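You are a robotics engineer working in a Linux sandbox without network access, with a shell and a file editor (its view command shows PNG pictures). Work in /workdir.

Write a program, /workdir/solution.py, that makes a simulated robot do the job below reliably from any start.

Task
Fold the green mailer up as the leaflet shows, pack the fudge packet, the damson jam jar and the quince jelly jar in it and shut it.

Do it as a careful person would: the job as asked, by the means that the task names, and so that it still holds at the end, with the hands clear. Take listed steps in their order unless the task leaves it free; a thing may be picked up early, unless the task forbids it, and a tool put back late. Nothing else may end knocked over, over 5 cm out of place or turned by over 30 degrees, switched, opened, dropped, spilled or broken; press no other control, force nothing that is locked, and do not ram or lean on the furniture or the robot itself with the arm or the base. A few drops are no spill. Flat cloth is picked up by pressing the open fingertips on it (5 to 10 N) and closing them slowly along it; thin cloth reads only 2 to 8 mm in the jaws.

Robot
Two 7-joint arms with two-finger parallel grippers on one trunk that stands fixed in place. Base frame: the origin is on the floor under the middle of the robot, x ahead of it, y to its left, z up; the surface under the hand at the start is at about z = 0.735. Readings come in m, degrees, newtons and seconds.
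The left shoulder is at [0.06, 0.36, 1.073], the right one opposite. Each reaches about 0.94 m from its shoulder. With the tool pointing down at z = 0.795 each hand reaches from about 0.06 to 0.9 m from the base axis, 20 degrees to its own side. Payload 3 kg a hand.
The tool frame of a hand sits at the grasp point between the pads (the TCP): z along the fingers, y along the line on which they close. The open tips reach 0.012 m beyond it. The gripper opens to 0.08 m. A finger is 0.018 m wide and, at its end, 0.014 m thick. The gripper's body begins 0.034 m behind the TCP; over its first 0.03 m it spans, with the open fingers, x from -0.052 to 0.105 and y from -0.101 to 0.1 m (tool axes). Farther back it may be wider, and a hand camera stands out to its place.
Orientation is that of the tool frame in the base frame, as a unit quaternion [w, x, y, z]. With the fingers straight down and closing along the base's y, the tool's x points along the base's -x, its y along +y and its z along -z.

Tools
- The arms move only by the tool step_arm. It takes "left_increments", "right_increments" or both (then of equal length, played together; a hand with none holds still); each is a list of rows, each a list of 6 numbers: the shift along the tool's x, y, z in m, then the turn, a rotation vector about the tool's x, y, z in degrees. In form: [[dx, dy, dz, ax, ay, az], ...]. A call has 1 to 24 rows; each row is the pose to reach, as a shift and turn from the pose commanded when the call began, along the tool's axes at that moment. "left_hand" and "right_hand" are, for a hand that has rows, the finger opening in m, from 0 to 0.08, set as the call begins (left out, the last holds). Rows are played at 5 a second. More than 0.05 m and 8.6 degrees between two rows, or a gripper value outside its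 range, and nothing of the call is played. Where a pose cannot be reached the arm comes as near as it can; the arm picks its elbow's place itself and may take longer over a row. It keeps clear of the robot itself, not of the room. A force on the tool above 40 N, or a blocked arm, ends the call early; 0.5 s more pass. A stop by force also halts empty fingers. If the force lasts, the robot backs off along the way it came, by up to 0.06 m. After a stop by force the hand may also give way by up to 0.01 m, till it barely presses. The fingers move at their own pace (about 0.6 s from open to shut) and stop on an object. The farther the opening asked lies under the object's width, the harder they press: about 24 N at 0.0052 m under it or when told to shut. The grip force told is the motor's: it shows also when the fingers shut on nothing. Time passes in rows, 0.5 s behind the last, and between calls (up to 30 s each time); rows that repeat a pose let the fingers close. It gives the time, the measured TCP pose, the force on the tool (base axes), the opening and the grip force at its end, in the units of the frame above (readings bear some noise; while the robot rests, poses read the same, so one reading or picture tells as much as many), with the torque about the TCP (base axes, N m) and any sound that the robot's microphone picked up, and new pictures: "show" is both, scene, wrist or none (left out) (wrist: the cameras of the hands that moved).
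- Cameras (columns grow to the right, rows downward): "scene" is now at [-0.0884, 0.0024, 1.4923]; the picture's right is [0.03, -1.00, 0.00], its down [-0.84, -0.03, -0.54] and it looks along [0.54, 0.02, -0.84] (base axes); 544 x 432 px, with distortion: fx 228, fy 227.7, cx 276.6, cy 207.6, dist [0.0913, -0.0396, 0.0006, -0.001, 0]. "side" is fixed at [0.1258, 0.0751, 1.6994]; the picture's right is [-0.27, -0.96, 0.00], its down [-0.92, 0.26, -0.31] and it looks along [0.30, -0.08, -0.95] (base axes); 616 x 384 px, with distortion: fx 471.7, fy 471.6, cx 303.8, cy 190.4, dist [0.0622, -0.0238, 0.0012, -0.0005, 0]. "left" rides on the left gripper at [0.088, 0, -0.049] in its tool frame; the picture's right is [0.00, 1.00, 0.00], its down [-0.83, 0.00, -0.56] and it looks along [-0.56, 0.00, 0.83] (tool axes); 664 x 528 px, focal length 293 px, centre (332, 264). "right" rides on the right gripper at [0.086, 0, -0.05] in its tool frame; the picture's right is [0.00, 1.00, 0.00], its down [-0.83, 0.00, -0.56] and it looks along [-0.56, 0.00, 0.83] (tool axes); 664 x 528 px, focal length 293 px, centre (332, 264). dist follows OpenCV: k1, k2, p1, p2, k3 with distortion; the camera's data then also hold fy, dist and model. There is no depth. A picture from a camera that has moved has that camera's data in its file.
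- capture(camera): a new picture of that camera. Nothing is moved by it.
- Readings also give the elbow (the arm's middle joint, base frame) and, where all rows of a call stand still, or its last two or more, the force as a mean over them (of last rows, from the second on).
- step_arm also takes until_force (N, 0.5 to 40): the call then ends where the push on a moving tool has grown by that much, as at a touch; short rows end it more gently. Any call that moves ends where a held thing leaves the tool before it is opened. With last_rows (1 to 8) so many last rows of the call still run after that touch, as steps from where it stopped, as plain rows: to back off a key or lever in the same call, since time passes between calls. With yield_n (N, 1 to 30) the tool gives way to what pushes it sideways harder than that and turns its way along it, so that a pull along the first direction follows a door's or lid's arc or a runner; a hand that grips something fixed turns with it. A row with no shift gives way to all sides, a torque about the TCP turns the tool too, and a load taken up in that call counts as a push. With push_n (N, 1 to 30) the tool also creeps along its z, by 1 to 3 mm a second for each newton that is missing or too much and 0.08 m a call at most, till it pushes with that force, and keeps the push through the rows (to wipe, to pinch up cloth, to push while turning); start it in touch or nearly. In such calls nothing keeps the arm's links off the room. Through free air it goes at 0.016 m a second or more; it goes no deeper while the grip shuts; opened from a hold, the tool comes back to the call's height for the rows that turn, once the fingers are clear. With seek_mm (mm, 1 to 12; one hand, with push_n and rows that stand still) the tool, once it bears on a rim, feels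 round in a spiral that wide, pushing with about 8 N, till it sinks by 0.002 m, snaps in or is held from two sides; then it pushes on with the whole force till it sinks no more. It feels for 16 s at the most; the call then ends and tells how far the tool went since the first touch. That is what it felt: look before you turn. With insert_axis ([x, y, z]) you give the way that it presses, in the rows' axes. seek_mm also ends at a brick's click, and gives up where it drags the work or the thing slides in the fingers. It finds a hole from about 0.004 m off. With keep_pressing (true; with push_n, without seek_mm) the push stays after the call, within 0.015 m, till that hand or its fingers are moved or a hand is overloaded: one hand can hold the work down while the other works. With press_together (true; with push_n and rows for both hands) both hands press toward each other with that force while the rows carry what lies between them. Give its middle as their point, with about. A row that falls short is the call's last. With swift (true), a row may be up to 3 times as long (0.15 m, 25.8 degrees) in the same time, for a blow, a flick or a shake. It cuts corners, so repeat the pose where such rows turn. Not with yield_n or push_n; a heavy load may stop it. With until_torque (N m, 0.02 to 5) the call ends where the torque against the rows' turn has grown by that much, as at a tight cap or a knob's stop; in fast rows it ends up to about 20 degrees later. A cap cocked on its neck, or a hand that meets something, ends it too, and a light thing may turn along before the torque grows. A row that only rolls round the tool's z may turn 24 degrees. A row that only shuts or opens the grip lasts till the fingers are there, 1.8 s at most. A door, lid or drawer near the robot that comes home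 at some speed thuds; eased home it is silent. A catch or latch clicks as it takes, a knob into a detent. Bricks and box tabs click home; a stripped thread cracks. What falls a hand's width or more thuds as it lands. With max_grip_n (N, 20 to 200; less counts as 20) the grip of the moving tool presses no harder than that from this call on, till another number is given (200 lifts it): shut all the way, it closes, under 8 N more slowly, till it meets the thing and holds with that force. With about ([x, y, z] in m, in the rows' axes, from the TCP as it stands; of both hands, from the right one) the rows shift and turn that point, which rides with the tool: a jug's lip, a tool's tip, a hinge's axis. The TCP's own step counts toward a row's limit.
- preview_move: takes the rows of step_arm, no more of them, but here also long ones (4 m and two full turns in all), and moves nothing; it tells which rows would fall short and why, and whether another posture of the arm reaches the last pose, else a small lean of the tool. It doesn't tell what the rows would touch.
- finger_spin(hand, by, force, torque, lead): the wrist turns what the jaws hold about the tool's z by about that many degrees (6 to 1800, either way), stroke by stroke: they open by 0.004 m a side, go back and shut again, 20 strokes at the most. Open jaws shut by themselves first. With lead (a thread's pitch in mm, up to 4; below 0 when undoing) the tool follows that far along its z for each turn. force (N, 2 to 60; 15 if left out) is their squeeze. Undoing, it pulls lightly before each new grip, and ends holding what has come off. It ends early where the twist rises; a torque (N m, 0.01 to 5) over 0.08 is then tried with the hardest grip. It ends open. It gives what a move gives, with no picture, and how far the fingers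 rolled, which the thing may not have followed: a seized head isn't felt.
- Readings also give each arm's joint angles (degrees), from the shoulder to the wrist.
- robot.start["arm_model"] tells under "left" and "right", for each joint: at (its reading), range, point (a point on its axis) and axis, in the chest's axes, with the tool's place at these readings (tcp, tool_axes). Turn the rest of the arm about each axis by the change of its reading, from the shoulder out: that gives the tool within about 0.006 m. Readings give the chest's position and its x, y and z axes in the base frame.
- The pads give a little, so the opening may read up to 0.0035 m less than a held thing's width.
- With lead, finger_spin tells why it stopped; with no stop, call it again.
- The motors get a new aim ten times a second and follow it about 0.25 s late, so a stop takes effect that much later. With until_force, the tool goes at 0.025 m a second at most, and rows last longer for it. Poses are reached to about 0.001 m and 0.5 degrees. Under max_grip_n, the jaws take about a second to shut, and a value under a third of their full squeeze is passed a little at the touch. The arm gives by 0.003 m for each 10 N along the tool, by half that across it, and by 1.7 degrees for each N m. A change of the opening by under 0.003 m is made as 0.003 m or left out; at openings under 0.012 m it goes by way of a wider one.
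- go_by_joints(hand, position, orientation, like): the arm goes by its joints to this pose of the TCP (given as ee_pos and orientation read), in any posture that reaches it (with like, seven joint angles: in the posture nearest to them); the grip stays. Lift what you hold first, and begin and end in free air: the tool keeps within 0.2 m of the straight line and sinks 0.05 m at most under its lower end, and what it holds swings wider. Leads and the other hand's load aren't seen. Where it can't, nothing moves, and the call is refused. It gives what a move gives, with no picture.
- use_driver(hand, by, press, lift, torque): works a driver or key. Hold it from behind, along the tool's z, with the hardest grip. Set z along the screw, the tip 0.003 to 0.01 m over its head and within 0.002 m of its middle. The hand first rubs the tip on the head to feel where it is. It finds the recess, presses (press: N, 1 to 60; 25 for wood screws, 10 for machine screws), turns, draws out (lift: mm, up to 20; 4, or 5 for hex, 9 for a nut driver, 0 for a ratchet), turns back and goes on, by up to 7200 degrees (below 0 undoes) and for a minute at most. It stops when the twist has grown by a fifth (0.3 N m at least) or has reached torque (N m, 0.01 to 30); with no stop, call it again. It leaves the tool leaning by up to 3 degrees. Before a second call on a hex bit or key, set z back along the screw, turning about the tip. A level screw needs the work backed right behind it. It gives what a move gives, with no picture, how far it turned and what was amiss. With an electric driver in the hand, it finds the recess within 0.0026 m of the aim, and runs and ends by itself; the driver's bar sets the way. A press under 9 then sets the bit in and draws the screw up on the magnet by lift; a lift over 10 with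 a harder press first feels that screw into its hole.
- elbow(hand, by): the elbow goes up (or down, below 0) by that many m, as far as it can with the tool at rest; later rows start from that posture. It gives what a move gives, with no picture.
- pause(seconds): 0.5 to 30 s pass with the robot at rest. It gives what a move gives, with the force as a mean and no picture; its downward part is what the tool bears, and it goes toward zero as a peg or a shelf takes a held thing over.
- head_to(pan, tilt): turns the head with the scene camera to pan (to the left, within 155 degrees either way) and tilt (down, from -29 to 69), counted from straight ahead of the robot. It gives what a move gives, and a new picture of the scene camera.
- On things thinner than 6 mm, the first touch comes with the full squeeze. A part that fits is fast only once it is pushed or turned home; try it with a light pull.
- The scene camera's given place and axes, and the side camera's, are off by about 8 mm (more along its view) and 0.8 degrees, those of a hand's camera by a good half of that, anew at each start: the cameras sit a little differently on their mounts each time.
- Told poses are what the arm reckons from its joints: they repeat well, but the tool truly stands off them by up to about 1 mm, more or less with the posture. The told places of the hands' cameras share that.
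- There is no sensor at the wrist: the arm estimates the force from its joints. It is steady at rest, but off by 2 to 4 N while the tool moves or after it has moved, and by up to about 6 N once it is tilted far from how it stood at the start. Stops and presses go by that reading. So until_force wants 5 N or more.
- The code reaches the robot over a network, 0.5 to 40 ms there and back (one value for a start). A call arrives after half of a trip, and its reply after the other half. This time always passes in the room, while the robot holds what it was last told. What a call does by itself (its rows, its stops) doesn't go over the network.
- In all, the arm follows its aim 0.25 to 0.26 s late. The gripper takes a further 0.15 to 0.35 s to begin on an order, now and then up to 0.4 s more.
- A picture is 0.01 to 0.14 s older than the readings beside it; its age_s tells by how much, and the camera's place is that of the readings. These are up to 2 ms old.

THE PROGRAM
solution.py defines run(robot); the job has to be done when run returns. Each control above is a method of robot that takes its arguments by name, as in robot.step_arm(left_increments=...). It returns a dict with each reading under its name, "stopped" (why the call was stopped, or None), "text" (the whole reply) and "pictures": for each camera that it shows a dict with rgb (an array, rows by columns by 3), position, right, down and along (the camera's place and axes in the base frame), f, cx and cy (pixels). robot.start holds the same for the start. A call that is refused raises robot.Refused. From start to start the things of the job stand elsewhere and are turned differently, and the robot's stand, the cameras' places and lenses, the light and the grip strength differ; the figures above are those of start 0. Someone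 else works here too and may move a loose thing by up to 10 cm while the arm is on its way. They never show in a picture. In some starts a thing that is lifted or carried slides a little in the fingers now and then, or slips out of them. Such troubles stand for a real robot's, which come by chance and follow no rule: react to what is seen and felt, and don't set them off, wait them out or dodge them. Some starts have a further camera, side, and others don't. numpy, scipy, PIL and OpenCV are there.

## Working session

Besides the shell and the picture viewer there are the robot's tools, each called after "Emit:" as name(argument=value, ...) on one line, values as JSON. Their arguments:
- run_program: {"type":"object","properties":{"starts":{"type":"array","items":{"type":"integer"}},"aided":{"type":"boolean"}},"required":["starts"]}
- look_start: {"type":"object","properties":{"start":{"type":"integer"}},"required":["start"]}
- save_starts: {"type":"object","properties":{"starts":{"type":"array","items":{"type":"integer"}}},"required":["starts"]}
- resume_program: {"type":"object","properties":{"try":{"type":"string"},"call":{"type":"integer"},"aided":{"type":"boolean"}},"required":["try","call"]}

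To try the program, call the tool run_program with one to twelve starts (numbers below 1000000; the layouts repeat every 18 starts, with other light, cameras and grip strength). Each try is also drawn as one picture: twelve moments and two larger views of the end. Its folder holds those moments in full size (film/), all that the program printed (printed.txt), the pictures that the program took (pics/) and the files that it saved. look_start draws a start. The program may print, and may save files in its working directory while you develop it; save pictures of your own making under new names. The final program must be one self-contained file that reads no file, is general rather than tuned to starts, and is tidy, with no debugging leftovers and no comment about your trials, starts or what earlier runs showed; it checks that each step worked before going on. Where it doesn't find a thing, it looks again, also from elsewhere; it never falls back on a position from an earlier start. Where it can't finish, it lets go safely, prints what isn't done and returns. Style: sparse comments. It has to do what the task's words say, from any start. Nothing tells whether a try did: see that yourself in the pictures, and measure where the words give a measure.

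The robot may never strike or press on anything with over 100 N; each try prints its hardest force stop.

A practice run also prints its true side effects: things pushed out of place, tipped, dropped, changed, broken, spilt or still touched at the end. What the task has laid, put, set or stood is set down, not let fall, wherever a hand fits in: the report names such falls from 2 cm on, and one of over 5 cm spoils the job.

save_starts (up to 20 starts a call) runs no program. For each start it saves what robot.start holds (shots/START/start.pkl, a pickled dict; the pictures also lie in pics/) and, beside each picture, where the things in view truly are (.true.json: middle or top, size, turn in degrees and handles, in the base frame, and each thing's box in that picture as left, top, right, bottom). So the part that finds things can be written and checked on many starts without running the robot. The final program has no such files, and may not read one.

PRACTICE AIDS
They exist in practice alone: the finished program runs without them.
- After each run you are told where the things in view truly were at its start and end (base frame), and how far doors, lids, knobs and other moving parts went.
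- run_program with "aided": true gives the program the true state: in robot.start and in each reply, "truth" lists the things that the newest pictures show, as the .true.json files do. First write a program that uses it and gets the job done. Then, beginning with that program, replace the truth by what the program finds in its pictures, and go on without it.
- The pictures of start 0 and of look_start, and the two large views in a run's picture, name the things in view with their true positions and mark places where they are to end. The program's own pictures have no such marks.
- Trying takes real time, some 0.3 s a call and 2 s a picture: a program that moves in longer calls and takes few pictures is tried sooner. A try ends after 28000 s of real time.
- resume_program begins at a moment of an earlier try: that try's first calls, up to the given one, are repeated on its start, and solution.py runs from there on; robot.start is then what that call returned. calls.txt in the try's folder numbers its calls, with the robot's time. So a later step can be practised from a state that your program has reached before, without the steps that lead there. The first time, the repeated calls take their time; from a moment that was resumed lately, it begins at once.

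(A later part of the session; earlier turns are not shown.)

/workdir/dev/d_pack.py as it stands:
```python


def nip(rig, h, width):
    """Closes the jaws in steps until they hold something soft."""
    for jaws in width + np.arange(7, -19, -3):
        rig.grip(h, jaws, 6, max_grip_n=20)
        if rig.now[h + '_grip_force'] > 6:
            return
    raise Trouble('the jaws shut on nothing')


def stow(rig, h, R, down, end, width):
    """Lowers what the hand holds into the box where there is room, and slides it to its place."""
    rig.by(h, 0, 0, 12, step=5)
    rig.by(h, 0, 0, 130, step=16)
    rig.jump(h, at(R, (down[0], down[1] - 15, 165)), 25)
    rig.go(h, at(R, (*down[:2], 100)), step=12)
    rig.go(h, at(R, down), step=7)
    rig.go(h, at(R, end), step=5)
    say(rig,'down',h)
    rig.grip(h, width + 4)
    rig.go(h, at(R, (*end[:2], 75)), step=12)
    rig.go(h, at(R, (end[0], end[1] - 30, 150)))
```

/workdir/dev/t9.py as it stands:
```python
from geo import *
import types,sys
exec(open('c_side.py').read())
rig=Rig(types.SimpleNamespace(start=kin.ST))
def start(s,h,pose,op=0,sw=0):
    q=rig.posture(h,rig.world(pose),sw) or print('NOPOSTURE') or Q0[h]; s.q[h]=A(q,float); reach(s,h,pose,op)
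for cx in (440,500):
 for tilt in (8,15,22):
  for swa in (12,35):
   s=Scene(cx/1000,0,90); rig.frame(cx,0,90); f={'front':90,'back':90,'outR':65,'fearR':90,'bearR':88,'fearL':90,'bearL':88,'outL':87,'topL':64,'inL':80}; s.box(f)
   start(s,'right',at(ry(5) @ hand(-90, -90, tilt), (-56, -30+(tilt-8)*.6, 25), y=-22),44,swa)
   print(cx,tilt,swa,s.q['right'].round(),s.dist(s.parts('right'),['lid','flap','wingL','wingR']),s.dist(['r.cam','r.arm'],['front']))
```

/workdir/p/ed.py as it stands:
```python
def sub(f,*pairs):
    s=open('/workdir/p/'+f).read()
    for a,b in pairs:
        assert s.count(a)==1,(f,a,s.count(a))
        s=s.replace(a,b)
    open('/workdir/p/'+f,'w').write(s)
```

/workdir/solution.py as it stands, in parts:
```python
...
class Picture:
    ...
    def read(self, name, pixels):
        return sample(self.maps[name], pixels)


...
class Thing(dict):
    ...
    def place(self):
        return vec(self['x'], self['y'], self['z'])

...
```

```bash
cd /workdir; for d in runs/171_*; do echo "== $(basename $d) L $(sed -n '/ lock_left /,/ lock_right /p' $d/log.txt | grep -c ' roll[0-9]')"; grep -h " square \|FORCED\|^inside\|regrip\|items\|^down\|MSG\|FAILED\|^pressed" $d/log.txt | cut -c1-105; done
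```

```text
== 171_start59 L 4
272 square g=37.2 op8.9 [-89. -10.  42.] [-4.  4. 17.] [-0.58  0.18 -0.16]
FORCED drop fudge packet 68
down False r p=[-31 -5 84] F=[ 1 -1 1] o=25 q=[ 12  33  26 114  -6  55 -134]
   items fud[-32.    1.3  12. ]t0 dam[441.2 199.1  20. ]t0 qui[467.8  49.6  20. ]t0
FORCED drop quince jelly jar 25
down False l p=[26 12 65] F=[-2 -2 1] o=24 q=[ 12  33  24 118  -3  51 -148]
   items fud[-32.    1.3  12. ]t0 dam[441.2 199.1  20. ]t0 qui[26.1 15.4 23. ]t0
inside [25.00206687 13.40613852] [2.82137871e-16 1.53923389e+01]
regrip l p=[25 13 45] F=[0 0 1] o=41 q=[ 13  35  23 118  -2  48 -148]
   items fud[-41.    0.7  12. ]t0 dam[441.2 199.1  20. ]t0 qui[-0.1 17.6 23. ]t0
inside [-1.82197462 15.58342385] [2.82137871e-16 1.53923389e+01]
FORCED drop damson jam jar 45
down False l p=[ 33 -23 86] F=[-1 -3 2] o=25 q=[ 10  34  24 112  -3  56 -149]
   items fud[-41.    0.7  12. ]t0 dam[ 32.8 -22.2  23. ]t0 qui[-0.1 17.6 23. ]t0
inside [ 31.57317623 -21.26550326] [ 36.80011195 -12.53766037]
regrip l p=[ 31 -22 44] F=[-1 -1 3] o=42 q=[ 10  39  24 111  -6  52 -148]
   items fud[-42.4   1.3  12. ]t0 dam[ 33.4 -13.2  23. ]t0 qui[-1.1 18.3 23. ]t0
inside [ 35.68695057 -11.87408538] [ 36.80011195 -12.53766037]
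   items fud[-41.9   2.1  12. ]t0 dam[ 32.5 -14.6  23. ]t0 qui[-0.9 18.1 23. ]t0
   items fud[-41.8   1.8  12. ]t0 dam[ 32.6 -13.9  23. ]t0 qui[-0.8 17.8 23. ]t0
pressed -9.071990890187095
== 171_start60 L 3
294 square g=30.9 op9.0 [-90. -10.  42.] [-3.  1. 13.] [-0.32  0.2  -0.68]
FORCED drop fudge packet 68
down False r p=[-31 -5 84] F=[1 1 0] o=25 q=[ 12  32  26 115  -7  55 -136]
   items fud[-33.   -0.2  12. ]t0 dam[474.8  16.5  20. ]t0 qui[ 477.6 -103.4   20. ]t0
FAILED 406 Trouble('the fudge packet is out of reach') ['pack:1284', 'stow:1257', 'take:714', 'grasp:701'
== 171_start74 L 5
275 square g=42.9 op8.9 [-88.  -9.  42.] [-4. -2. 13.] [ 0.58  0.03 -0.29]
down True r p=[-34 -1 37] F=[ 2 -1 -1] o=47 q=[ 14  38  24 114  -9  50 -134]
   items fud[-35.    3.3  12. ]t0 dam[473.3 -85.5  20. ]t0 qui[468.1  34.4  20. ]t0
FORCED drop damson jam jar 68
down False l p=[ 25 12 109] F=[1 1 1] o=25 q=[ 10  27  26 120  0  54 -147]
   items fud[-35.    3.3  12. ]t0 dam[24.6 12.9 23. ]t0 qui[468.1  34.4  20. ]t0
inside [25.13056563 11.39160234] [2.82137871e-16 1.53923389e+01]
regrip l p=[25 11 44] F=[0 2 1] o=42 q=[ 12  35  24 118  -3  48 -146]
   items fud[-42.   3.  12.]t0 dam[-0.6 16.8 23. ]t0 qui[468.1  34.4  20. ]t0
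inside [ 1.17635496 15.67979299] [2.82137871e-16 1.53923389e+01]
FORCED drop quince jelly jar 45
down False l p=[ 34 -23 86] F=[0 2 1] o=24 q=[  9  33  25 114  -3  55 -147]
   items fud[-42.   3.  12.]t0 dam[-0.6 16.8 23. ]t0 qui[ 32.2 -22.8  23. ]t0
inside [ 35.71402887 -18.77794396] [ 36.80011195 -12.53766037]
   items fud[-41.5   2.5  12. ]t0 dam[-0.5 16.8 23. ]t0 qui[ 32.8 -24.7  23. ]t0
   items fud[-41.5   2.9  12. ]t0 dam[-0.4 16.2 23. ]t0 qui[ 32.9 -25.3  23. ]t0
  MSG 532 stopped in row 14 (right hand): the force on the tool passed its limit at 45 N (the readings ar
pressed -8.971990890187186
== 171_start75 L 5
290 square g=40.0 op8.7 [-89.  -9.  42.] [-3.  1. 16.] [-0.51  0.19 -0.56]
down True r p=[-34 -2 37] F=[0 0 2] o=47 q=[ 12  38  24 114  -8  49 -132]
   items fud[-35.5  -1.1  12. ]t0 dam[476.6 -19.5  20. ]t0 qui[464.2  99.9  20. ]t0
FORCED drop damson jam jar 68
down False l p=[ 25 12 109] F=[-1 1 2] o=25 q=[ 10  27  26 119  -1  55 -148]
   items fud[-35.5  -1.1  12. ]t0 dam[23.3 14.6 23. ]t0 qui[464.2  99.9  20. ]t0
inside [24.04673763 15.0508961 ] [2.82137871e-16 1.53923389e+01]
regrip l p=[25 15 45] F=[0 1 0] o=42 q=[ 12  36  24 117  -5  50 -148]
   items fud[-40.6  -0.6  12. ]t0 dam[ 0.  16.4 23. ]t0 qui[464.2  99.9  20. ]t0
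inside [ 1.76375413 15.7970143 ] [2.82137871e-16 1.53923389e+01]
FORCED drop quince jelly jar 68
down False l p=[ 33 -22 109] F=[-1 0 2] o=25 q=[ 11  31  24 113  -2  58 -150]
   items fud[-40.6  -0.6  12. ]t0 dam[ 0.  16.4 23. ]t0 qui[ 32.5 -18.7  23. ]t0
inside [ 34.85087435 -15.45772721] [ 36.80011195 -12.53766037]
   items fud[-40.9  -1.9  12. ]t0 dam[ 0.7 15.6 23. ]t0 qui[ 32.4 -20.5  23. ]t0
   items fud[-40.8  -1.6  12. ]t0 dam[ 0.8 15.8 23. ]t0 qui[ 32.5 -20.3  23. ]t0
pressed -8.971990890187186
== 171_start80 L 2
287 square g=25.1 op8.8 [-90.  -8.  43.] [-1. -1.  8.] [-0.24  0.05 -0.43]
down True r p=[-33 -1 38] F=[ 0 -1 -1] o=47 q=[ 13  38  24 115 -10  50 -134]
   items fud[-35.9   2.4  12. ]t0 dam[473.2  34.7  20. ]t0 qui[479.7 -86.2  20. ]t0
FORCED drop quince jelly jar 45
down False l p=[26 12 86] F=[2 0 1] o=25 q=[ 11  30  25 119  -1  52 -146]
   items fud[-35.9   2.4  12. ]t0 dam[473.2  34.7  20. ]t0 qui[24.5 17.1 23. ]t0
inside [23.58096137 17.57402367] [2.82137871e-16 1.53923389e+01]
regrip l p=[24 17 45] F=[0 0 1] o=42 q=[ 13  35  23 118  -2  48 -146]
   items fud[-41.9   2.1  12. ]t0 dam[473.2  34.7  20. ]t0 qui[-0.4 15.  23. ]t0
inside [ 0.62416551 15.67790669] [2.82137871e-16 1.53923389e+01]
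FORCED drop damson jam jar 25
down False l p=[ 34 -23 65] F=[2 1 2] o=25 q=[ 10  36  24 113  -4  53 -147]
   items fud[-41.9   2.1  12. ]t0 dam[ 32.3 -21.5  23. ]t0 qui[-0.4 15.  23. ]t0
inside [ 32.84765574 -20.51416289] [ 36.80011195 -12.53766037]
regrip l p=[ 32 -21 45] F=[1 1 1] o=42 q=[ 11  38  24 112  -5  51 -146]
   items fud[-44.1   3.1  12. ]t0 dam[ 32.4 -12.9  23. ]t0 qui[-3.5 17.2 23. ]t0
inside [ 37.47832722 -12.05730923] [ 36.80011195 -12.53766037]
   items fud[-44.3   2.2  12. ]t0 dam[ 31.7 -14.7  23. ]t0 qui[-3.1 16.4 23. ]t0
   items fud[-44.1   1.9  12. ]t0 dam[ 32.  -14.9  23. ]t0 qui[-2.8 16.2 23. ]t0
pressed -8.27199089018714
== 171_start81 L 4
277 square g=23.9 op9.4 [-89.  -8.  42.] [ 0.  0. 10.] [ 0.3   0.06 -0.51]
down True r p=[-34 -2 37] F=[2 0 0] o=47 q=[ 13  38  24 114  -8  49 -132]
   items fud[-34.8   2.8  12. ]t0 dam[481.  -59.3  20. ]t0 qui[468.  61.  20.]t0
FORCED drop damson jam jar 8
down False l p=[26 13 49] F=[2 1 2] o=42 q=[ 12  35  24 118  -4  49 -148]
   items fud[-34.8   2.8  12. ]t0 dam[26.4 14.5 23. ]t0 qui[468.  61.  20.]t0
inside [25.21522653 12.66051264] [2.82137871e-16 1.53923389e+01]
regrip l p=[25 12 45] F=[0 2 1] o=42 q=[ 12  36  24 117  -4  49 -148]
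   items fud[-39.8   2.4  12. ]t0 dam[ 0.9 18.2 23. ]t0 qui[468.  61.  20.]t0
inside [ 0.87885698 16.19110653] [2.82137871e-16 1.53923389e+01]
FORCED drop quince jelly jar 90
down False l p=[ 33 -32 131] F=[1 2 1] o=25 q=[  8  30  26 110  -3  62 -150]
   items fud[-41.1   3.   12. ]t0 dam[ 0.5 19.3 23. ]t0 qui[ 25.5 -19.4  23. ]t0
inside [ 24.5427433  -19.54516039] [ 36.80011195 -12.53766037]
regrip l p=[ 25 -20 45] F=[1 2 1] o=42 q=[ 11  40  24 110  -7  53 -148]
   items fud[-42.6   3.2  12. ]t0 dam[-0.4 19.3 23. ]t0 qui[ 32.3 -14.1  23. ]t0
inside [ 39.16862711 -13.00635307] [ 36.80011195 -12.53766037]
   items fud[-42.4   2.2  12. ]t0 dam[-0.4 18.8 23. ]t0 qui[ 32.8 -16.3  23. ]t0
   items fud[-42.3   1.3  12. ]t0 dam[-0.3 18.9 23. ]t0 qui[ 32.9 -16.1  23. ]t0
pressed -8.77199089018714
```

```bash
cd /workdir/p; cat d_pack.py; cat fin.py; cat y_main.py
```

```text
def lower_in(rig, h, item, R, height, down, end):
    """Carries a held item low to the box, lowers it where there is room, and slides it to its place."""
    def go(x, y, z, step, **kw):
        return rig.go(h, at(R, (x, y, z)), step=step, swing=6, strict=False, **kw) and holds(rig, h, item)

    side = 230 * SIGN[h]
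    if not (rig.by(h, 0, 0, 35, step=8, strict=False) and go(side, -15, height + 47, 16)):
        return False
    see(rig, HANDS[h == 'left'], 'scene')
    if not go(side, -15, height + 90, 12):
        return False
    try:
        rig.jump(h, at(R, (down[0], down[1] - 10, height + 90)), 25)
    except Trouble:
        return False
    return go(*down[:2], height + 68, 10) and go(*down, 7, until_force=12) and set_down(rig, h, item, end)


def leave_box(rig, h):
    rig.rise(h, 90, 12)
    rig.by(h, 0, -30, 75)
    rest(rig, h)
    look(rig,'in',*CAMERAS,only='back')  #D


def inside(rig, jar):
    """Where the lid of a jar is seen in the box, if it is."""
    places = np.stack(np.meshgrid(np.arange(-62, 63, 2), np.arange(-28, 29, 2)), -1).reshape(-1, 2)
    lids = np.insert(places[:, None] + np.vstack([circle(r, 16) for r in (9, 17, 21)]), 2, 43, axis=-1)
    score = np.mean([p.read(jar.colour, p.project(lids @ rig.axes.T + rig.origin)[0]) for p in snap(rig, *HANDS)], (0, 2))
    if score.max() < .25:
        return None
    return np.average(places, 0, np.maximum(0, score - .9 * score.max()))


def settle(rig, h, jar, R, end):
    """A jar that stands in the way of the next one or of the flap is gripped again and slid to its place."""
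    for _ in range(2):
        place = inside(rig, jar)
        print('inside', place, end[0][:2])  #D
        if place is None or (abs(place[0] - end[0][0]) < 12 and place[1] > end[0][1] - 7):
            return
        grip = at(R, (np.clip(place[0], -33, 36), np.clip(place[1] + 4, -20, 21), 33.5))
        rig.jump(h, shifted(grip, 0, -30, 120), 25)
        rig.go(h, shifted(grip, 0, 0, 45), jaws=jar.width + 13, step=20)
        if rig.go(h, grip, step=7, until_force=9, strict=False):
            rig.grip(h, 0, 6)
            say(rig,'regrip',h)  #D
            set_down(rig, h, jar, end if holds(rig, h, jar) else grip)
        leave_box(rig, h)


def stow(rig, item, height, lean, tilt, down, end, twist=0):
    """Puts an item into the box. One that slips out on the way is looked for and fetched again."""
    R, jar = ry(tilt) @ hand(-90, -90, lean), item.period == 1
    end = at(rz(twist) @ R, end)
    for _ in range(4):
        h = HANDS[int(item['y'] < rig.box['y'])]
        take(rig, h, item, [hand(0, 0, lean)], height)
        placed = lower_in(rig, h, item, R, height, down, end)
        x, y, _ = rig.pose(h)[0]
        say(rig,f'down {placed}',h)  #D
        if not placed:
            item['x'], item['y'] = rig.measured(h)[0][:2]
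            below = at(rig.aim(h)[1], (x, y + 4, down[2] if abs(x) < 130 else height))
            set_down(rig, h, item, below if holds(rig, h, item) else rig.aim(h))
        leave_box(rig, h)
        if not placed:
            see(rig)
        if placed or (jar and inside(rig, item) is not None) or (abs(x) < 75 and abs(y) < 40 and not outside(rig, item)):
            return settle(rig, h, item, R, end) if jar else None
    raise Trouble(f'the {item.name} could not be put in')


def outside(rig, item):
    if hunt(snap(rig), item, item.loose, 250) < .3:
        return False
    x, y, _ = rig.local((item.place(), DOWN))[0]
    return abs(x) > 95 or abs(y) > 55


def pack(rig):
    """The last jar ends well back from the front wall, where the flap has to go down."""
    fudge, *jars = rig.items
    far, near = sorted(jars, key=lambda jar: -jar['x'])
    stow(rig, fudge, 5, 20, 6, (-32, 0, 25.5), (-35, 3, 25.5))
    stow(rig, far, 29, 22, 0, (26, 17, 33.5), (0, 20, 32.5))
    stow(rig, near, 29, 22, 0, (33, -18, 33.5), (36, -8, 32.5), 10)
#!/usr/bin/env python3
import ast,builtins,re
s=''.join(open(f'/workdir/p/{f}.py').read() for f in 'a_base v_eye w_look x_item b_flat c_side d_pack e_shut y_main'.split())
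s=''.join(l for l in s.splitlines(True) if not l.rstrip().endswith('#D'))
t=ast.parse(s)
stored={n.id for n in ast.walk(t) if isinstance(n,ast.Name) and isinstance(n.ctx,ast.Store)}|{n.name for n in ast.walk(t) if isinstance(n,(ast.FunctionDef,ast.ClassDef))}|{n.arg for n in ast.walk(t) if isinstance(n,ast.arg)}|{(a.asname or a.name) for n in ast.walk(t) if isinstance(n,(ast.Import,ast.ImportFrom)) for a in n.names}|{n.name for n in ast.walk(t) if isinstance(n,ast.ExceptHandler)}
loaded={n.id for n in ast.walk(t) if isinstance(n,ast.Name) and isinstance(n.ctx,ast.Load)}|{n.attr for n in ast.walk(t) if isinstance(n,ast.Attribute)}
print('undefined',{n.id for n in ast.walk(t) if isinstance(n,ast.Name)}-stored-set(dir(builtins)))
print('unused',stored-loaded)
for f in ast.walk(t):
    if isinstance(f,ast.FunctionDef):
        st={n.id for n in ast.walk(f) if isinstance(n,ast.Name) and isinstance(n.ctx,ast.Store)}|{n.arg for n in ast.walk(f) if isinstance(n,ast.arg)}
        u=st-{n.id for n in ast.walk(f) if isinstance(n,ast.Name) and isinstance(n.ctx,ast.Load)}-{'_'}
        if u: print('unused in',f.name,u)
print('long',[(i+1,len(l)) for i,l in enumerate(s.splitlines()) if len(l)>125], 'lines',s.count('\n'),'prints',s.count('print('))
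open('/workdir/solution.py','w').write(s)


def give_up(rig):
    """Sets down what is held, opens both hands and takes them clear."""
    rig.goal = {h: rig.measured(h) for h in HANDS}
    for h in HANDS:
        try:
            if rig.load == h:
                rig.by(h, 0, 0, 20 - rig.aim(h)[0][2], step=5, until_force=9, strict=False)
            rig.grip(h, min(80, rig.opening(h) + 25), strict=False)
            p, R = rig.aim(h)
            rig.go(h, (p - 60 * R[:, 2], R), step=10, strict=False)
            rest(rig, h)
        except (Trouble, rig.robot.Refused) as trouble:
            print(f'The {h} hand could not be taken clear: {trouble}')


STEPS = (('lay the blank ready', (clear_table, pin_blank)),
         ('fold the front and back walls', (crease_walls,)),
         ('fold the ears and side walls', (prepare_sides,)),
         ('lock the side walls', (lock_left, lock_right)),
         ('pack the fudge and the jars', (pack,)),
         ('shut the lid', (crease_wings, crease_flap, ease_wing, shut)))


def run(robot):
    rig = Rig(robot)
    for i, (_, stages) in enumerate(STEPS):
        try:
            for stage in stages:
                stage(rig)
        except (Trouble, robot.Refused) as trouble:
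            give_up(rig)
            print(f'Stopped: {trouble}. Not done:', '; '.join(name for name, _ in STEPS[i:]))
            return
    print('The mailer is folded, packed and shut.')
```

```bash
cd /workdir; ls -d */ | head -30; d=$(ls -d */171*60* 2>/dev/null); echo $d; cat p/x_item.py; cat p/xg.py; cat p/t9.py; cat p/off.py; cat p/sm.sh
```

```text
dev/
p/
pics/
runs/
shots/
start0/
runs/171_start60


HOVER = 105


def nip(rig, h, width):
    """Closes the jaws in steps until they hold something soft."""
    for jaws in width + np.arange(1, -18, -3):
        rig.grip(h, jaws, 6, max_grip_n=20)
        if rig.now[h + '_grip_force'] > 6:
            return


def holds(rig, h, item):
    return abs(rig.opening(h) - item.width + 2) < 7 and rig.now[h + '_grip_force'] > 2


def grasp(rig, h, item, bearings, height):
    """The handiest bearing for an item, and the turn from it that its shape, its neighbours and the arm ask for."""
    parts = np.vstack([BULK, (0, 47, TIP), (0, -47, TIP)])

    def cost(R, a):
        p, Q = at(rz(a) @ R, item.place() + (0, 0, height))
        low = [b[:2] for b in parts @ Q.T + p if b[2] < TABLE + 48]
        room = min([45, *(np.linalg.norm(b - other.place()[:2]) for b in low for other in rig.items if other is not item)])
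        return 30 * (45 - room) + abs(a) + max(rig.posture(h, (p + (0, 0, z), Q), 25)[0] for z in (0, HOVER - height))

    turns = wrap(item['yaw'] + vec(0, 180)) if item.period > 1 else (0, -45, 45, -90, 90)
    least, i, a = min((cost(R, a) + 30 * i, i, a) for i, R in enumerate(bearings) for a in turns)
    if least == np.inf:
        raise Trouble(f'the {item.name} is out of reach')
    return bearings[i], a


def take(rig, h, item, bearings, height):
    """Picks an item up by a little. It is looked at again on the way down, as it may have been moved."""
    def pose(z):
        turned = a + wrap(item['yaw'] - a, 180) if item.period > 1 else a
        return rig.local(at(rz(turned) @ R, item.place() + (0, 0, z)))

    level = None
    for _ in range(14):
        if level is None:
            level, (R, a) = HOVER, grasp(rig, h, item, bearings, height)
            rig.travel(h, pose(level), level, 80, 25)
        was = item.place()
        if follow(snap(rig, h), item, item.loose, .55) < .25:
            print('unseen', level)  #D
            if level == HOVER:
                find(rig, item)
            level = None
            continue
        error(rig, f'take {level}', item)  #D
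        settled, level = level < HOVER and np.linalg.norm(item.place() - was) < 8, 60
        rig.go(h, pose(level), step=25)
        if not settled:
            continue
        if rig.go(h, pose(height), step=8, until_force=9, strict=False):
            if item.period > 1:
                nip(rig, h, item.width)
            else:
                rig.grip(h, 0, 6, max_grip_n=200)
            if holds(rig, h, item) and rig.by(h, 0, 0, 12, step=5, strict=False) and holds(rig, h, item):
                rig.load = h
                return R
        say(rig, 'missed', h)  #D
        rig.grip(h, 80, max_grip_n=200)
        level = None
    raise Trouble(f'the {item.name} could not be picked up')


def set_down(rig, h, item, pose):
    """Lowers a held item until it stands, and lets go."""
    rig.go(h, pose, step=5, until_force=9, strict=False)
    held = holds(rig, h, item)
    rig.grip(h, item.width + 5, max_grip_n=200)
    rig.load = None
    return held


def park(rig, item, pictures):
    """Stands an item aside, out of the way of the blank and the hands."""
    h = HANDS[int(item['y'] < rig.box['y'])]
    others = [other.place()[:2] for other in rig.items if other is not item]
    near, out, height = (560, 330, 5) if item.period > 1 else (380, 470, 12)
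    ring = np.array(circle(55, 12))
    spots = [vec(x, MIDDLE + SIGN[h] * y) for x in range(near, 641, 20) for y in (out, out + 30, out + 60)]
    spots = [p for p in spots if all(np.linalg.norm(p - o) > 105 for o in others)
             and (bare(pictures, p + ring) | (np.linalg.norm(p + ring - item.place()[:2], axis=1) < 60)).all()]
    if not spots:
        raise Trouble(f'there is no room to stand the {item.name} aside')
    spot = min(spots, key=lambda p: np.linalg.norm(p - item.place()[:2]) + abs(p[0] - 460) + 2 * abs(p[1]))
    for _ in range(4):
        R = take(rig, h, item, (hand(180, 0, 18), hand(180, 0, 33)), height)
        way = np.linspace(item.place()[:2], spot, 20)
        lift = 47 if min(np.linalg.norm(way - o, axis=1).min() for o in others) < 85 else 12
        rig.by(h, 0, 0, lift - 12, step=12, strict=False)
        if rig.go(h, at(R, (*spot, height + lift)), at(R, (*spot, height + 10)), step=16, swing=6, strict=False) \
                and set_down(rig, h, item, at(R, (*spot, height))):
            item.update(x=spot[0], y=spot[1], yaw=0)
            rig.grip(h, 70, 2)
            return rest(rig, h)
        say(rig, 'lost', h)  #D
        item['x'], item['y'] = rig.pose(h)[0][:2]
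        if holds(rig, h, item):
            set_down(rig, h, item, at(rig.pose(h)[1], (item['x'], item['y'], height)))
        rig.grip(h, 80, max_grip_n=200)
    raise Trouble(f'the {item.name} could not be stood aside')


def clear_table(rig):
    pictures = survey(rig)
    for item in sorted(rig.items, key=lambda item: -abs(item['y'])):
        if item.period > 1 or item['y'] < MIDDLE + 450:
            park(rig, item, pictures)
def items_in(rig):
    pose,folds=true_box()
    print('   items',' '.join(f"{it.name[:3]}{(rz(-pose[2])@(vec(*x['centre'])*1000-vec(*pose[:2],735))).round(1)}t{x['tilt']}"+'?'*(it.name not in NEW) for it in rig.items for x in [TH.get(it.name)] if x))
_look=look
def look(rig,tag,*cams,only=None):
    _look(rig,tag,*cams,only=only)
    if TH and tag in('L60','eased','in'): items_in(rig)
_rl=raise_lid
def raise_lid(rig,s,slope):
    _rl(rig,s,slope); look(rig,'raised',*CAMERAS,only='front back lid topL outL')
_lower=lower_in; DONE_=set()
def lower_in(rig,h,item,R,height,down,end):
    k=int(abs(rig.robot.start['left_ee_pos'][0])*1e4+abs(rig.robot.start['right_ee_pos'][1])*1e4+np.asarray(rig.robot.start['pictures']['scene']['rgb']).sum())
    rng=np.random.default_rng(k+len(DONE_))
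    if item.name in DONE_: return _lower(rig,h,item,R,height,down,end)
    DONE_.add(item.name)
    if rng.random()<(.7 if item.period>1 else .15): return _lower(rig,h,item,R,height,down,end)
    z=rng.choice([8,25,45,68,90])
    rig.by(h,0,0,35,step=8); rig.go(h,at(R,(230*SIGN[h],-15,height+47)),step=16,swing=6); see(rig, HANDS[h == 'left'], 'scene')
    rig.go(h,at(R,(230*SIGN[h],-15,height+90)),step=12); rig.jump(h, at(R, (down[0], down[1] - 10, height + 90)), 25)
    if z<90: rig.go(h,at(R,(*down[:2],height+68)),at(R,(*down[:2],height+z)),step=8)
    print('FORCED drop',item.name,z); rig.grip(h,item.width+6); rig.grip(h,25)
    return False
exec(open('/workdir/p/off.py').read())
import builtins; P=builtins.print
def inbox(pictures,item,box):
    local=np.stack(np.meshgrid(np.arange(-62,63,2),np.arange(-28,29,2),3),-1).reshape(-1,3)
    places=local@rz(box['yaw']).T+box.place()
    spots=item.solid[len(item.solid)//2:]
    spots=np.vstack([(spots-spots.mean(0))*k+spots.mean(0) for k in (.4,.8,1)])@rz(box['yaw']-90).T
    score=np.mean([p.read(item.colour,p.project(places[:,None]+spots)[0]).mean(1) for p in pictures],0)
    w=np.maximum(0,score-.9*score.max())
    return score.max(),(w@local/max(w.sum(),1e-9))[:2]
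ims=[]
for d in sorted(glob.glob('/workdir/runs/170_*')):
    r=R0(d,'crease_wings'); marks=[int(l.split()[0]) for l in open(d+'/log.txt') if ' in back' in l]
    for c in marks:
        ps=[load(d,k,r.mounts) for k in (c-2,c-1)]; settruth(d,(c-2,c-1,c)); pose,f=true_box(); out=''
        for it in r.items:
            q,xy=inbox(ps,it,r.box); x=TH.get(it.name)
            t=(rz(-r.box['yaw'])@(vec(*x['centre'])*1000-r.box.place()))[:2]
            out+=f" | {it.name[:3]} {q:.2f} "+(f"{(xy-t).round()}" if abs(t[0])<80 else 'out')
        P(d[-7:],c,out)
    if d[-2:] in('60','75','79'): ims+=[p.rgb[20:284,166:498,::-1] for p in ps]
sheet(ims,cols=2,w=600)
for _f in 'a_base v_eye w_look x_item b_flat c_side d_pack e_shut y_main z_dbg'.split(): exec(open(f'/workdir/p/{_f}.py').read())
import glob,time,os,sys
def rundir(n,s='*'): return glob.glob(f'/workdir/runs/{n:03d}_start{s}')[0]
def index(d):
    fs=sorted(glob.glob(d+'/pics/*.png'),key=lambda f:int(os.path.basename(f).split('_')[0])); cs=calls(d)
    return dict(zip(cs,fs[len(fs)-len(cs):]))
def calls(d): return sorted(map(int,json.load(open(d+'/truth.json'))))
def load(d,call,mounts):
    f=index(d)[call]; D=json.load(open(f[:-3]+'json')); D['rgb']=cv2.imread(f)[...,::-1]
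    p=Picture(D,mounts[f.split('_')[-1][:-4]]); p.rgb=D['rgb']; p.cam=f.split('_')[-1][:-4]; p.call=call; return p
def settruth(d,cs):
    L=json.load(open(d+'/truth.json')); NEW.clear()
    for c in cs:
        for x in L.get(str(c),()): k=x['name'].replace('green mailer ',''); TH[k]=NEW[k]=x
class R0:
    def __init__(s,d=None,stage=None):
        s.mounts={c:np.zeros(6) for c in CAMERAS}; s.box,*s.items=things()
        if stage:
            S=json.load(open(d+'/states.json'))[stage]
            for k,v in S['mounts'].items(): s.mounts[k][:]=v
            for t,v in zip((s.box,*s.items),S['things']): t.update(v)
def draw(p,*ts,up=1,reach=3):
    im=cv2.resize(np.ascontiguousarray(p.rgb[...,::-1]),None,fx=up,fy=up,interpolation=cv2.INTER_CUBIC)
    for t in ts:
        S=t.solids(); mix,n=outline(p,t)
        for u in p.project(mix@np.vstack(S))[0]: cv2.circle(im,tuple(np.int32((u+.5)*up)),1,(0,0,255),-1)
        _,mix,n,g,_,_=edges(p,t,reach); u=p.project(mix@np.vstack(S))[0]
        for u in u+n*(g-(u*n).sum(1))[:,None]: cv2.circle(im,tuple(np.int32((u+.5)*up)),1,(0,255,255),-1)
    return im
def sheet(ims,cols=3,w=500,out='/tmp/o.png'):
    ims=[cv2.resize(i if i.ndim==3 else cv2.cvtColor(np.uint8(i*255),cv2.COLOR_GRAY2BGR),(w,w*528//664),interpolation=cv2.INTER_AREA) for i in ims]
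    ims+=[ims[0]*0]*(-len(ims)%cols); cv2.imwrite(out,np.vstack([np.hstack(ims[i:i+cols]) for i in range(0,len(ims),cols)]))
#!/bin/bash
# sm.sh RUN : short summary of the logs
for d in /workdir/runs/$1_*; do echo "== $(basename $d) $(grep -h '^wall\|^site' $d/log.txt | cut -c1-40| tr '\n' ' ') room $(grep -o 'room \[[-0-9]*, [0-9]*' $d/log.txt | tr -d '[,' | sort -k2 -n | head -1) rolls $(grep -c ' roll[0-9]' $d/log.txt) shuts $(grep -c ' shut g' $d/log.txt) minq $(grep -o 'see 0\.[0-9]*' $d/log.txt | sort | head -1)"; grep -h 'MSG\|missed\|lost\|unseen\|POSTURE\|REFUSED\|False\|FAILED\|^pressed' $d/log.txt | cut -c1-${2:-170}; done
```

```bash
cd /workdir; tail -25 runs/171_start60/log.txt | cut -c1-220; tail -20 runs/171_start60/printed.txt | cut -c1-220; cat p/w_look.py; ls runs/171_start60 runs/171_start60/pics | tail -20
```

```text
294 square g=30.9 op9.0 [-90. -10.  42.] [-3.  1. 13.] [-0.32  0.2  -0.68]
302 roll3 g=31.2 op9.5 [-89. -11.  41.] [-4.  2. 24.] [-0.91 -0.01 -0.18]
304 roll6 g=31.2 op10.4 [-88. -12.  41.] [-4. -0. 26.] [-0.95 -0.2  -0.21]
306 roll9 g=30.8 op11.3 [-88. -12.  40.] [-1. -2. 23.] [-0.94 -0.19  0.05]
318 seat g=0.0 op24.3 [-87. -16.  39.] [ 1.  5. 28.] [-0.95  0.45 -0.04]
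325 see 0.88 at 471,7,89 err -0.3,2.1,0.2 front=88? back=88? lid=6?(-5) fearL=89 bearL=89 outL=90 topL=91 inL=88 fearR=94(-15) bearR=86(-5) outR=59 inR=1(+8) 
@ 325 lock_right t=620 room [165, 260]
335 hooked g=0.1 op64.1 [87. -7. 46.] [-2. -0.  3.] [-0.07 -0.16 -0.03]
336 shut g=31.3 op9.5 [86. -7. 47.] [-4. -1.  6.] [-0.17  0.26 -0.18]
342 roll3 g=30.9 op9.4 [85. -8. 43.] [-1.  4. 19.] [-0.45  0.08 -0.05]
345 roll6 g=30.7 CLICK op10.1 [85. -8. 40.] [-1.  3. 17.] [-0.46  0.57  0.02]
358 seat g=0.0 op24.2 [ 83. -12.  38.] [ 3.  4. 28.] [-0.73  0.04  0.13]
365 see 0.90 at 470,5,89 err -0.7,1.9,-0.0 front=90? back=90? lid=6?(-5) fearL=89 bearL=89 outL=90 topL=91 inL=88 fearR=94?(-4) bearR=89 outR=90 topR=90 inR=89 
@ 365 pack t=687 room [166, 351]
369 take 105 fudge  at 555,-320 err -1.0,1.5 0.6 
371 take 60 fudge  at 553,-320 err -2.8,1.3 0.6 
381 see 0.94 at 470,5,89 err -0.0,2.2,-0.2 front=89 back=89 lid=6?(-7) fearL=89 bearL=89 outL=90 topL=91 inL=88 fearR=90? bearR=89? outR=90 topR=90 inR=89? 
FORCED drop fudge packet 68
down False r p=[-31 -5 84] F=[1 1 0] o=25 q=[ 12  32  26 115  -7  55 -136]
394 in back=90? |0,-2,0.3 
   items fud[-33.   -0.2  12. ]t0 dam[474.8  16.5  20. ]t0 qui[ 477.6 -103.4   20. ]t0
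397 see 0.91 at 470,5,89 err -0.7,2.2,-0.0 front=90? back=90? lid=6?(-5) fearL=89 bearL=89 outL=90 topL=91 inL=88 fearR=90 bearR=89 outR=90 topR=90 inR=89 
404 take 105 fudge  at 769,-13 err 298.9,15.3 -83.7 
unseen 60
FAILED 406 Trouble('the fudge packet is out of reach') ['pack:1284', 'stow:1257', 'take:714', 'grasp:701']
FAILED 406 Trouble('the fudge packet is out of reach') ['pack:1284', 'stow:1257', 'take:714', 'grasp:701']


def snap(rig, *cameras):
    return [Picture(rig.call('capture', camera=c)['pictures'][c], rig.mounts[c]) for c in cameras or CAMERAS]


def rest(rig, *hands, height=150):
    """Beside the work, with the hand's camera looking at it."""
    for h in hands:
        s = SIGN[h]
        rig.rise(h, height)
        rig.jump(h, rig.local(at(hand(-90 * s, 90 * s, 65), (*rig.site + (0, 240 * s), TABLE + 200))), 25)


def hunt(pictures, thing, loose, near=None):
    """Searches the table, or that many mm round the last place, and fits the best places of several headings."""
    step, period = (15, 360) if thing.solid is None else (7, thing.period)
    xs, ys = np.arange(200, 850, step), np.arange(-600, 620, step)
    if near:
        xs, ys = (thing[k] + np.arange(-near, near + 1, step) for k in 'xy')
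    last, rough, fitted = dict(thing), [], [(0, dict(thing))]
    for first in range(0, period, 40):
        rough.append((search(pictures, thing, xs, ys, np.arange(first, min(first + 40, period), 8)), dict(thing)))
    for score, place in rough:
        if score > max(.3, *(r[0] - .1 for r in rough)):
            thing.update(place)
            fitted.append((fit(pictures, thing, loose), dict(thing)))
    quality, place = max(fitted, key=lambda f: f[0])
    thing.update(place if quality > .15 else last)
    return quality


def follow(pictures, thing, loose, enough):
    """Fits a thing where it was last; if that does not agree well enough, it is searched for nearby."""
    last = dict(thing)
    quality = fit(pictures, thing, loose)
    if quality < enough:
        thing.update(last)
        quality = hunt(pictures, thing, loose, 140)
    return quality


def find(rig, item):
    """Looks for an item from the resting places, and then from nearer by."""
    rest(rig, *HANDS)
    pictures = snap(rig)
    for h, x in (None, 0), ('left', 380), ('right', 380), ('left', 560), ('right', 560):
        if h:
            rig.jump(h, rig.local((vec(x, 360 * SIGN[h], TABLE + 280), DOWN)))
            pictures += snap(rig, h, 'scene')
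            rest(rig, h)
        if hunt(pictures, item, item.loose) > .3:
            return
    raise Trouble(f'the {item.name} was not found')


def expect(rig, **folds):
    """Sets the mailer's folds to the angles last given, and returns what may differ from them, and by how much."""
    rig.folds.update(folds)
    rig.box.update(dict.fromkeys(HINGES, 0), **rig.folds)
    return dict(x=15, y=15, yaw=8, **{k: 10 for k, a in rig.folds.items() if a not in (0, 90)})


def see(rig, *cameras, **folds):
    """Measures the mailer and works in its frame from then on."""
    box, loose = rig.box, expect(rig, **folds)
    for _ in range(3):
        last, quality = dict(box), follow(snap(rig, *cameras), box, loose, .6)
        error(rig, f'see {quality:.2f}')  #D
        if quality > .6:
            return rig.frame(box['x'], box['y'], box['yaw'], box['back'] * box['tipped'])
        box.update(last)
    raise Trouble('the mailer does not look as it should')


def see_fallen(rig, *guesses):
    """Measures the mailer after it has slipped, starting from the guess that agrees best."""
    pictures, last, loose, found = snap(rig), dict(rig.box), expect(rig), []
    for guess in guesses:
        rig.box.update({**last, **rig.folds, **guess})
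        found.append((follow(pictures, rig.box, loose, .75), dict(rig.box)))
    rig.box.update(max(found, key=lambda f: f[0])[1])
    print('fallen', [(round(q, 2), round(b['back'])) for q, b in found])  #D
    see(rig, front=rig.box['front'], back=rig.box['back'])


def check(rig, **least):
    for fold, angle in least.items():
        if rig.box[fold] < angle:
            raise Trouble(f'the fold "{fold}" stands at only {rig.box[fold]:.0f} degrees')


def bare(pictures, xy):
    """Whether some picture shows bare table at each of these places."""
    points = np.insert(np.asarray(xy, float), 2, TABLE, axis=-1)
    return np.max([p.read('wood', p.project(points)[0]) for p in pictures], axis=0) > .5


def find_wall(rig):
    ys = np.arange(-720, -500, 5)
    table = bare(snap(rig, 'scene'), np.stack(np.meshgrid(np.arange(450, 751, 50), ys), -1)).sum(1) >= 3
    rig.wall = float(min([-510, *ys[table]]))
    print('wall', rig.wall)  #D


def choose_site(rig, pictures):
    """As far out as is handy, with room before the leaflet to turn the blank."""
    grid = np.stack(np.meshgrid(np.arange(580, 740, 8), np.arange(-200, 201, 8)), -1).reshape(-1, 2) + (0, MIDDLE)
    taken = grid[~bare(pictures, grid)]
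    for thing in rig.box, *rig.items:
        for solid in thing.solids():
            hull = cv2.convexHull(np.float32(solid[:, :2]))
            taken = [p for p in taken if cv2.pointPolygonTest(hull, tuple(map(float, p)), True) < -18]
    rig.turning = min([480, *(x - np.sqrt(245 ** 2 - (y - MIDDLE) ** 2) for x, y in taken)])
    rig.site = vec(np.clip(rig.turning + 60, 440, 470), MIDDLE)
    rig.turning = max(rig.turning, 395.0)
    print('site', rig.turning, rig.site)  #D


def survey(rig):
    """Finds everything, and learns from several views of the blank how the cameras really sit."""
    rig.call('head_to', pan=0, tilt=55)
    rest(rig, *HANDS)
    find_wall(rig)
    for _ in range(3):
        pictures = snap(rig, 'scene')
        for h in HANDS:
            for x, camera in (440, 180), (520, 0):
                rig.jump(h, rig.local((vec(x, 60 + 60 * SIGN[h], TABLE + 240), hand(camera))))
                pictures += snap(rig, h)
            rest(rig, h)
            pictures += snap(rig, h)
        if hunt(pictures, rig.box, dict(x=30, y=30, yaw=20)) > .15:
            quality = fit(pictures, rig.box, dict(x=30, y=30, yaw=20), rig.mounts.values(), (30, 24, 18, 12, 8, 5, 3, 2, 2))
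            error(rig, f'survey {quality:.2f}')  #D
            if quality > .8:
                break
        for mount in rig.mounts.values():
            mount[:] = 0
    else:
        raise Trouble('the blank was not found')
    for item in rig.items:
        if hunt(pictures, item, item.loose) < .3:
            find(rig, item)
    choose_site(rig, pictures)
    return pictures
429_right.json
429_right.png
430_scene.json
430_scene.png
431_left.json
431_left.png
432_right.json
432_right.png
433_scene.json
433_scene.png
434_left.json
434_left.png
435_right.json
435_right.png
436_scene.json
436_scene.png
440_left.json
440_left.png
442_left.json
442_left.png
```

```bash
cd /workdir/p; cat > /tmp/e.py <<'E'
exec(open('/workdir/p/ed.py').read())
sub('d_pack',
('''def settle(rig, h, jar, R, end):
    """A jar that stands in the way of the next one or of the flap is gripped again and slid to its place."""
    for _ in range(2):''','''def settle(rig, h, jar, R, end, fell):
    """A jar that fell in, or is in the way of the next one or of the flap, is gripped again and slid to its place."""
    for doubtful in fell, False:'''),
('''(abs(place[0] - end[0][0]) < 12 and place[1] > end[0][1] - 7):''','''(not doubtful and abs(place[0] - end[0][0]) < 12 and place[1] > end[0][1] - 7):'''),
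('''settle(rig, h, item, R, end) if jar''','''settle(rig, h, item, R, end, not placed) if jar'''),
('''item.loose, 250) < .3:''','''item.loose, 160) < .4:'''))
E
cat ed.py; python3 /tmp/e.py; ./fin.py; cp ../solution.py ../sol_clean3.py; grep -n "doubtful\|160) < .4\|not placed) if" ../solution.py; grep -n "FORCED\|#D" ../solution.py | head
```

```text
def sub(f,*pairs):
    s=open('/workdir/p/'+f).read()
    for a,b in pairs:
        assert s.count(a)==1,(f,a,s.count(a))
        s=s.replace(a,b)
    open('/workdir/p/'+f,'w').write(s)
undefined set()
unused {None, 'run', '_'}
long [] lines 1429 prints 3
Traceback (most recent call last):
  File "/tmp/e.py", line 2, in <module>
    sub('d_pack',
    ~~~^^^^^^^^^^
    ('''def settle(rig, h, jar, R, end):
    ^^^^^^^^^^^^^^^^^^^^^^^^^^^^^^^^^^^^
    ...<5 lines>...
    ('''settle(rig, h, item, R, end) if jar''','''settle(rig, h, item, R, end, not placed) if jar'''),
    ^^^^^^^^^^^^^^^^^^^^^^^^^^^^^^^^^^^^^^^^^^^^^^^^^^^^^^^^^^^^^^^^^^^^^^^^^^^^^^^^^^^^^^^^^^^^^^^^^^
    ('''item.loose, 250) < .3:''','''item.loose, 160) < .4:'''))
    ^^^^^^^^^^^^^^^^^^^^^^^^^^^^^^^^^^^^^^^^^^^^^^^^^^^^^^^^^^^^
  File "<string>", line 2, in sub
FileNotFoundError: [Errno 2] No such file or directory: '/workdir/p/d_pack'
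```

```bash
cd /workdir/p; sed -i "s/sub('d_pack',/sub('d_pack.py',/" /tmp/e.py; python3 /tmp/e.py; ./fin.py; cp ../solution.py ../sol_clean3.py; grep -n "doubtful\|160) < .4\|not placed) if" ../solution.py; grep -n "FORCED\|#D" ../solution.py | head; python3 -c "import ast;ast.parse(open('/workdir/solution.py').read())"
```

```text
undefined set()
unused {None, '_', 'run'}
long [] lines 1429 prints 3
1212:    for doubtful in fell, False:
1214:        if place is None or (not doubtful and abs(place[0] - end[0][0]) < 12 and place[1] > end[0][1] - 7):
1242:            return settle(rig, h, item, R, end, not placed) if jar else None
1247:    if hunt(snap(rig), item, item.loose, 160) < .4:
```

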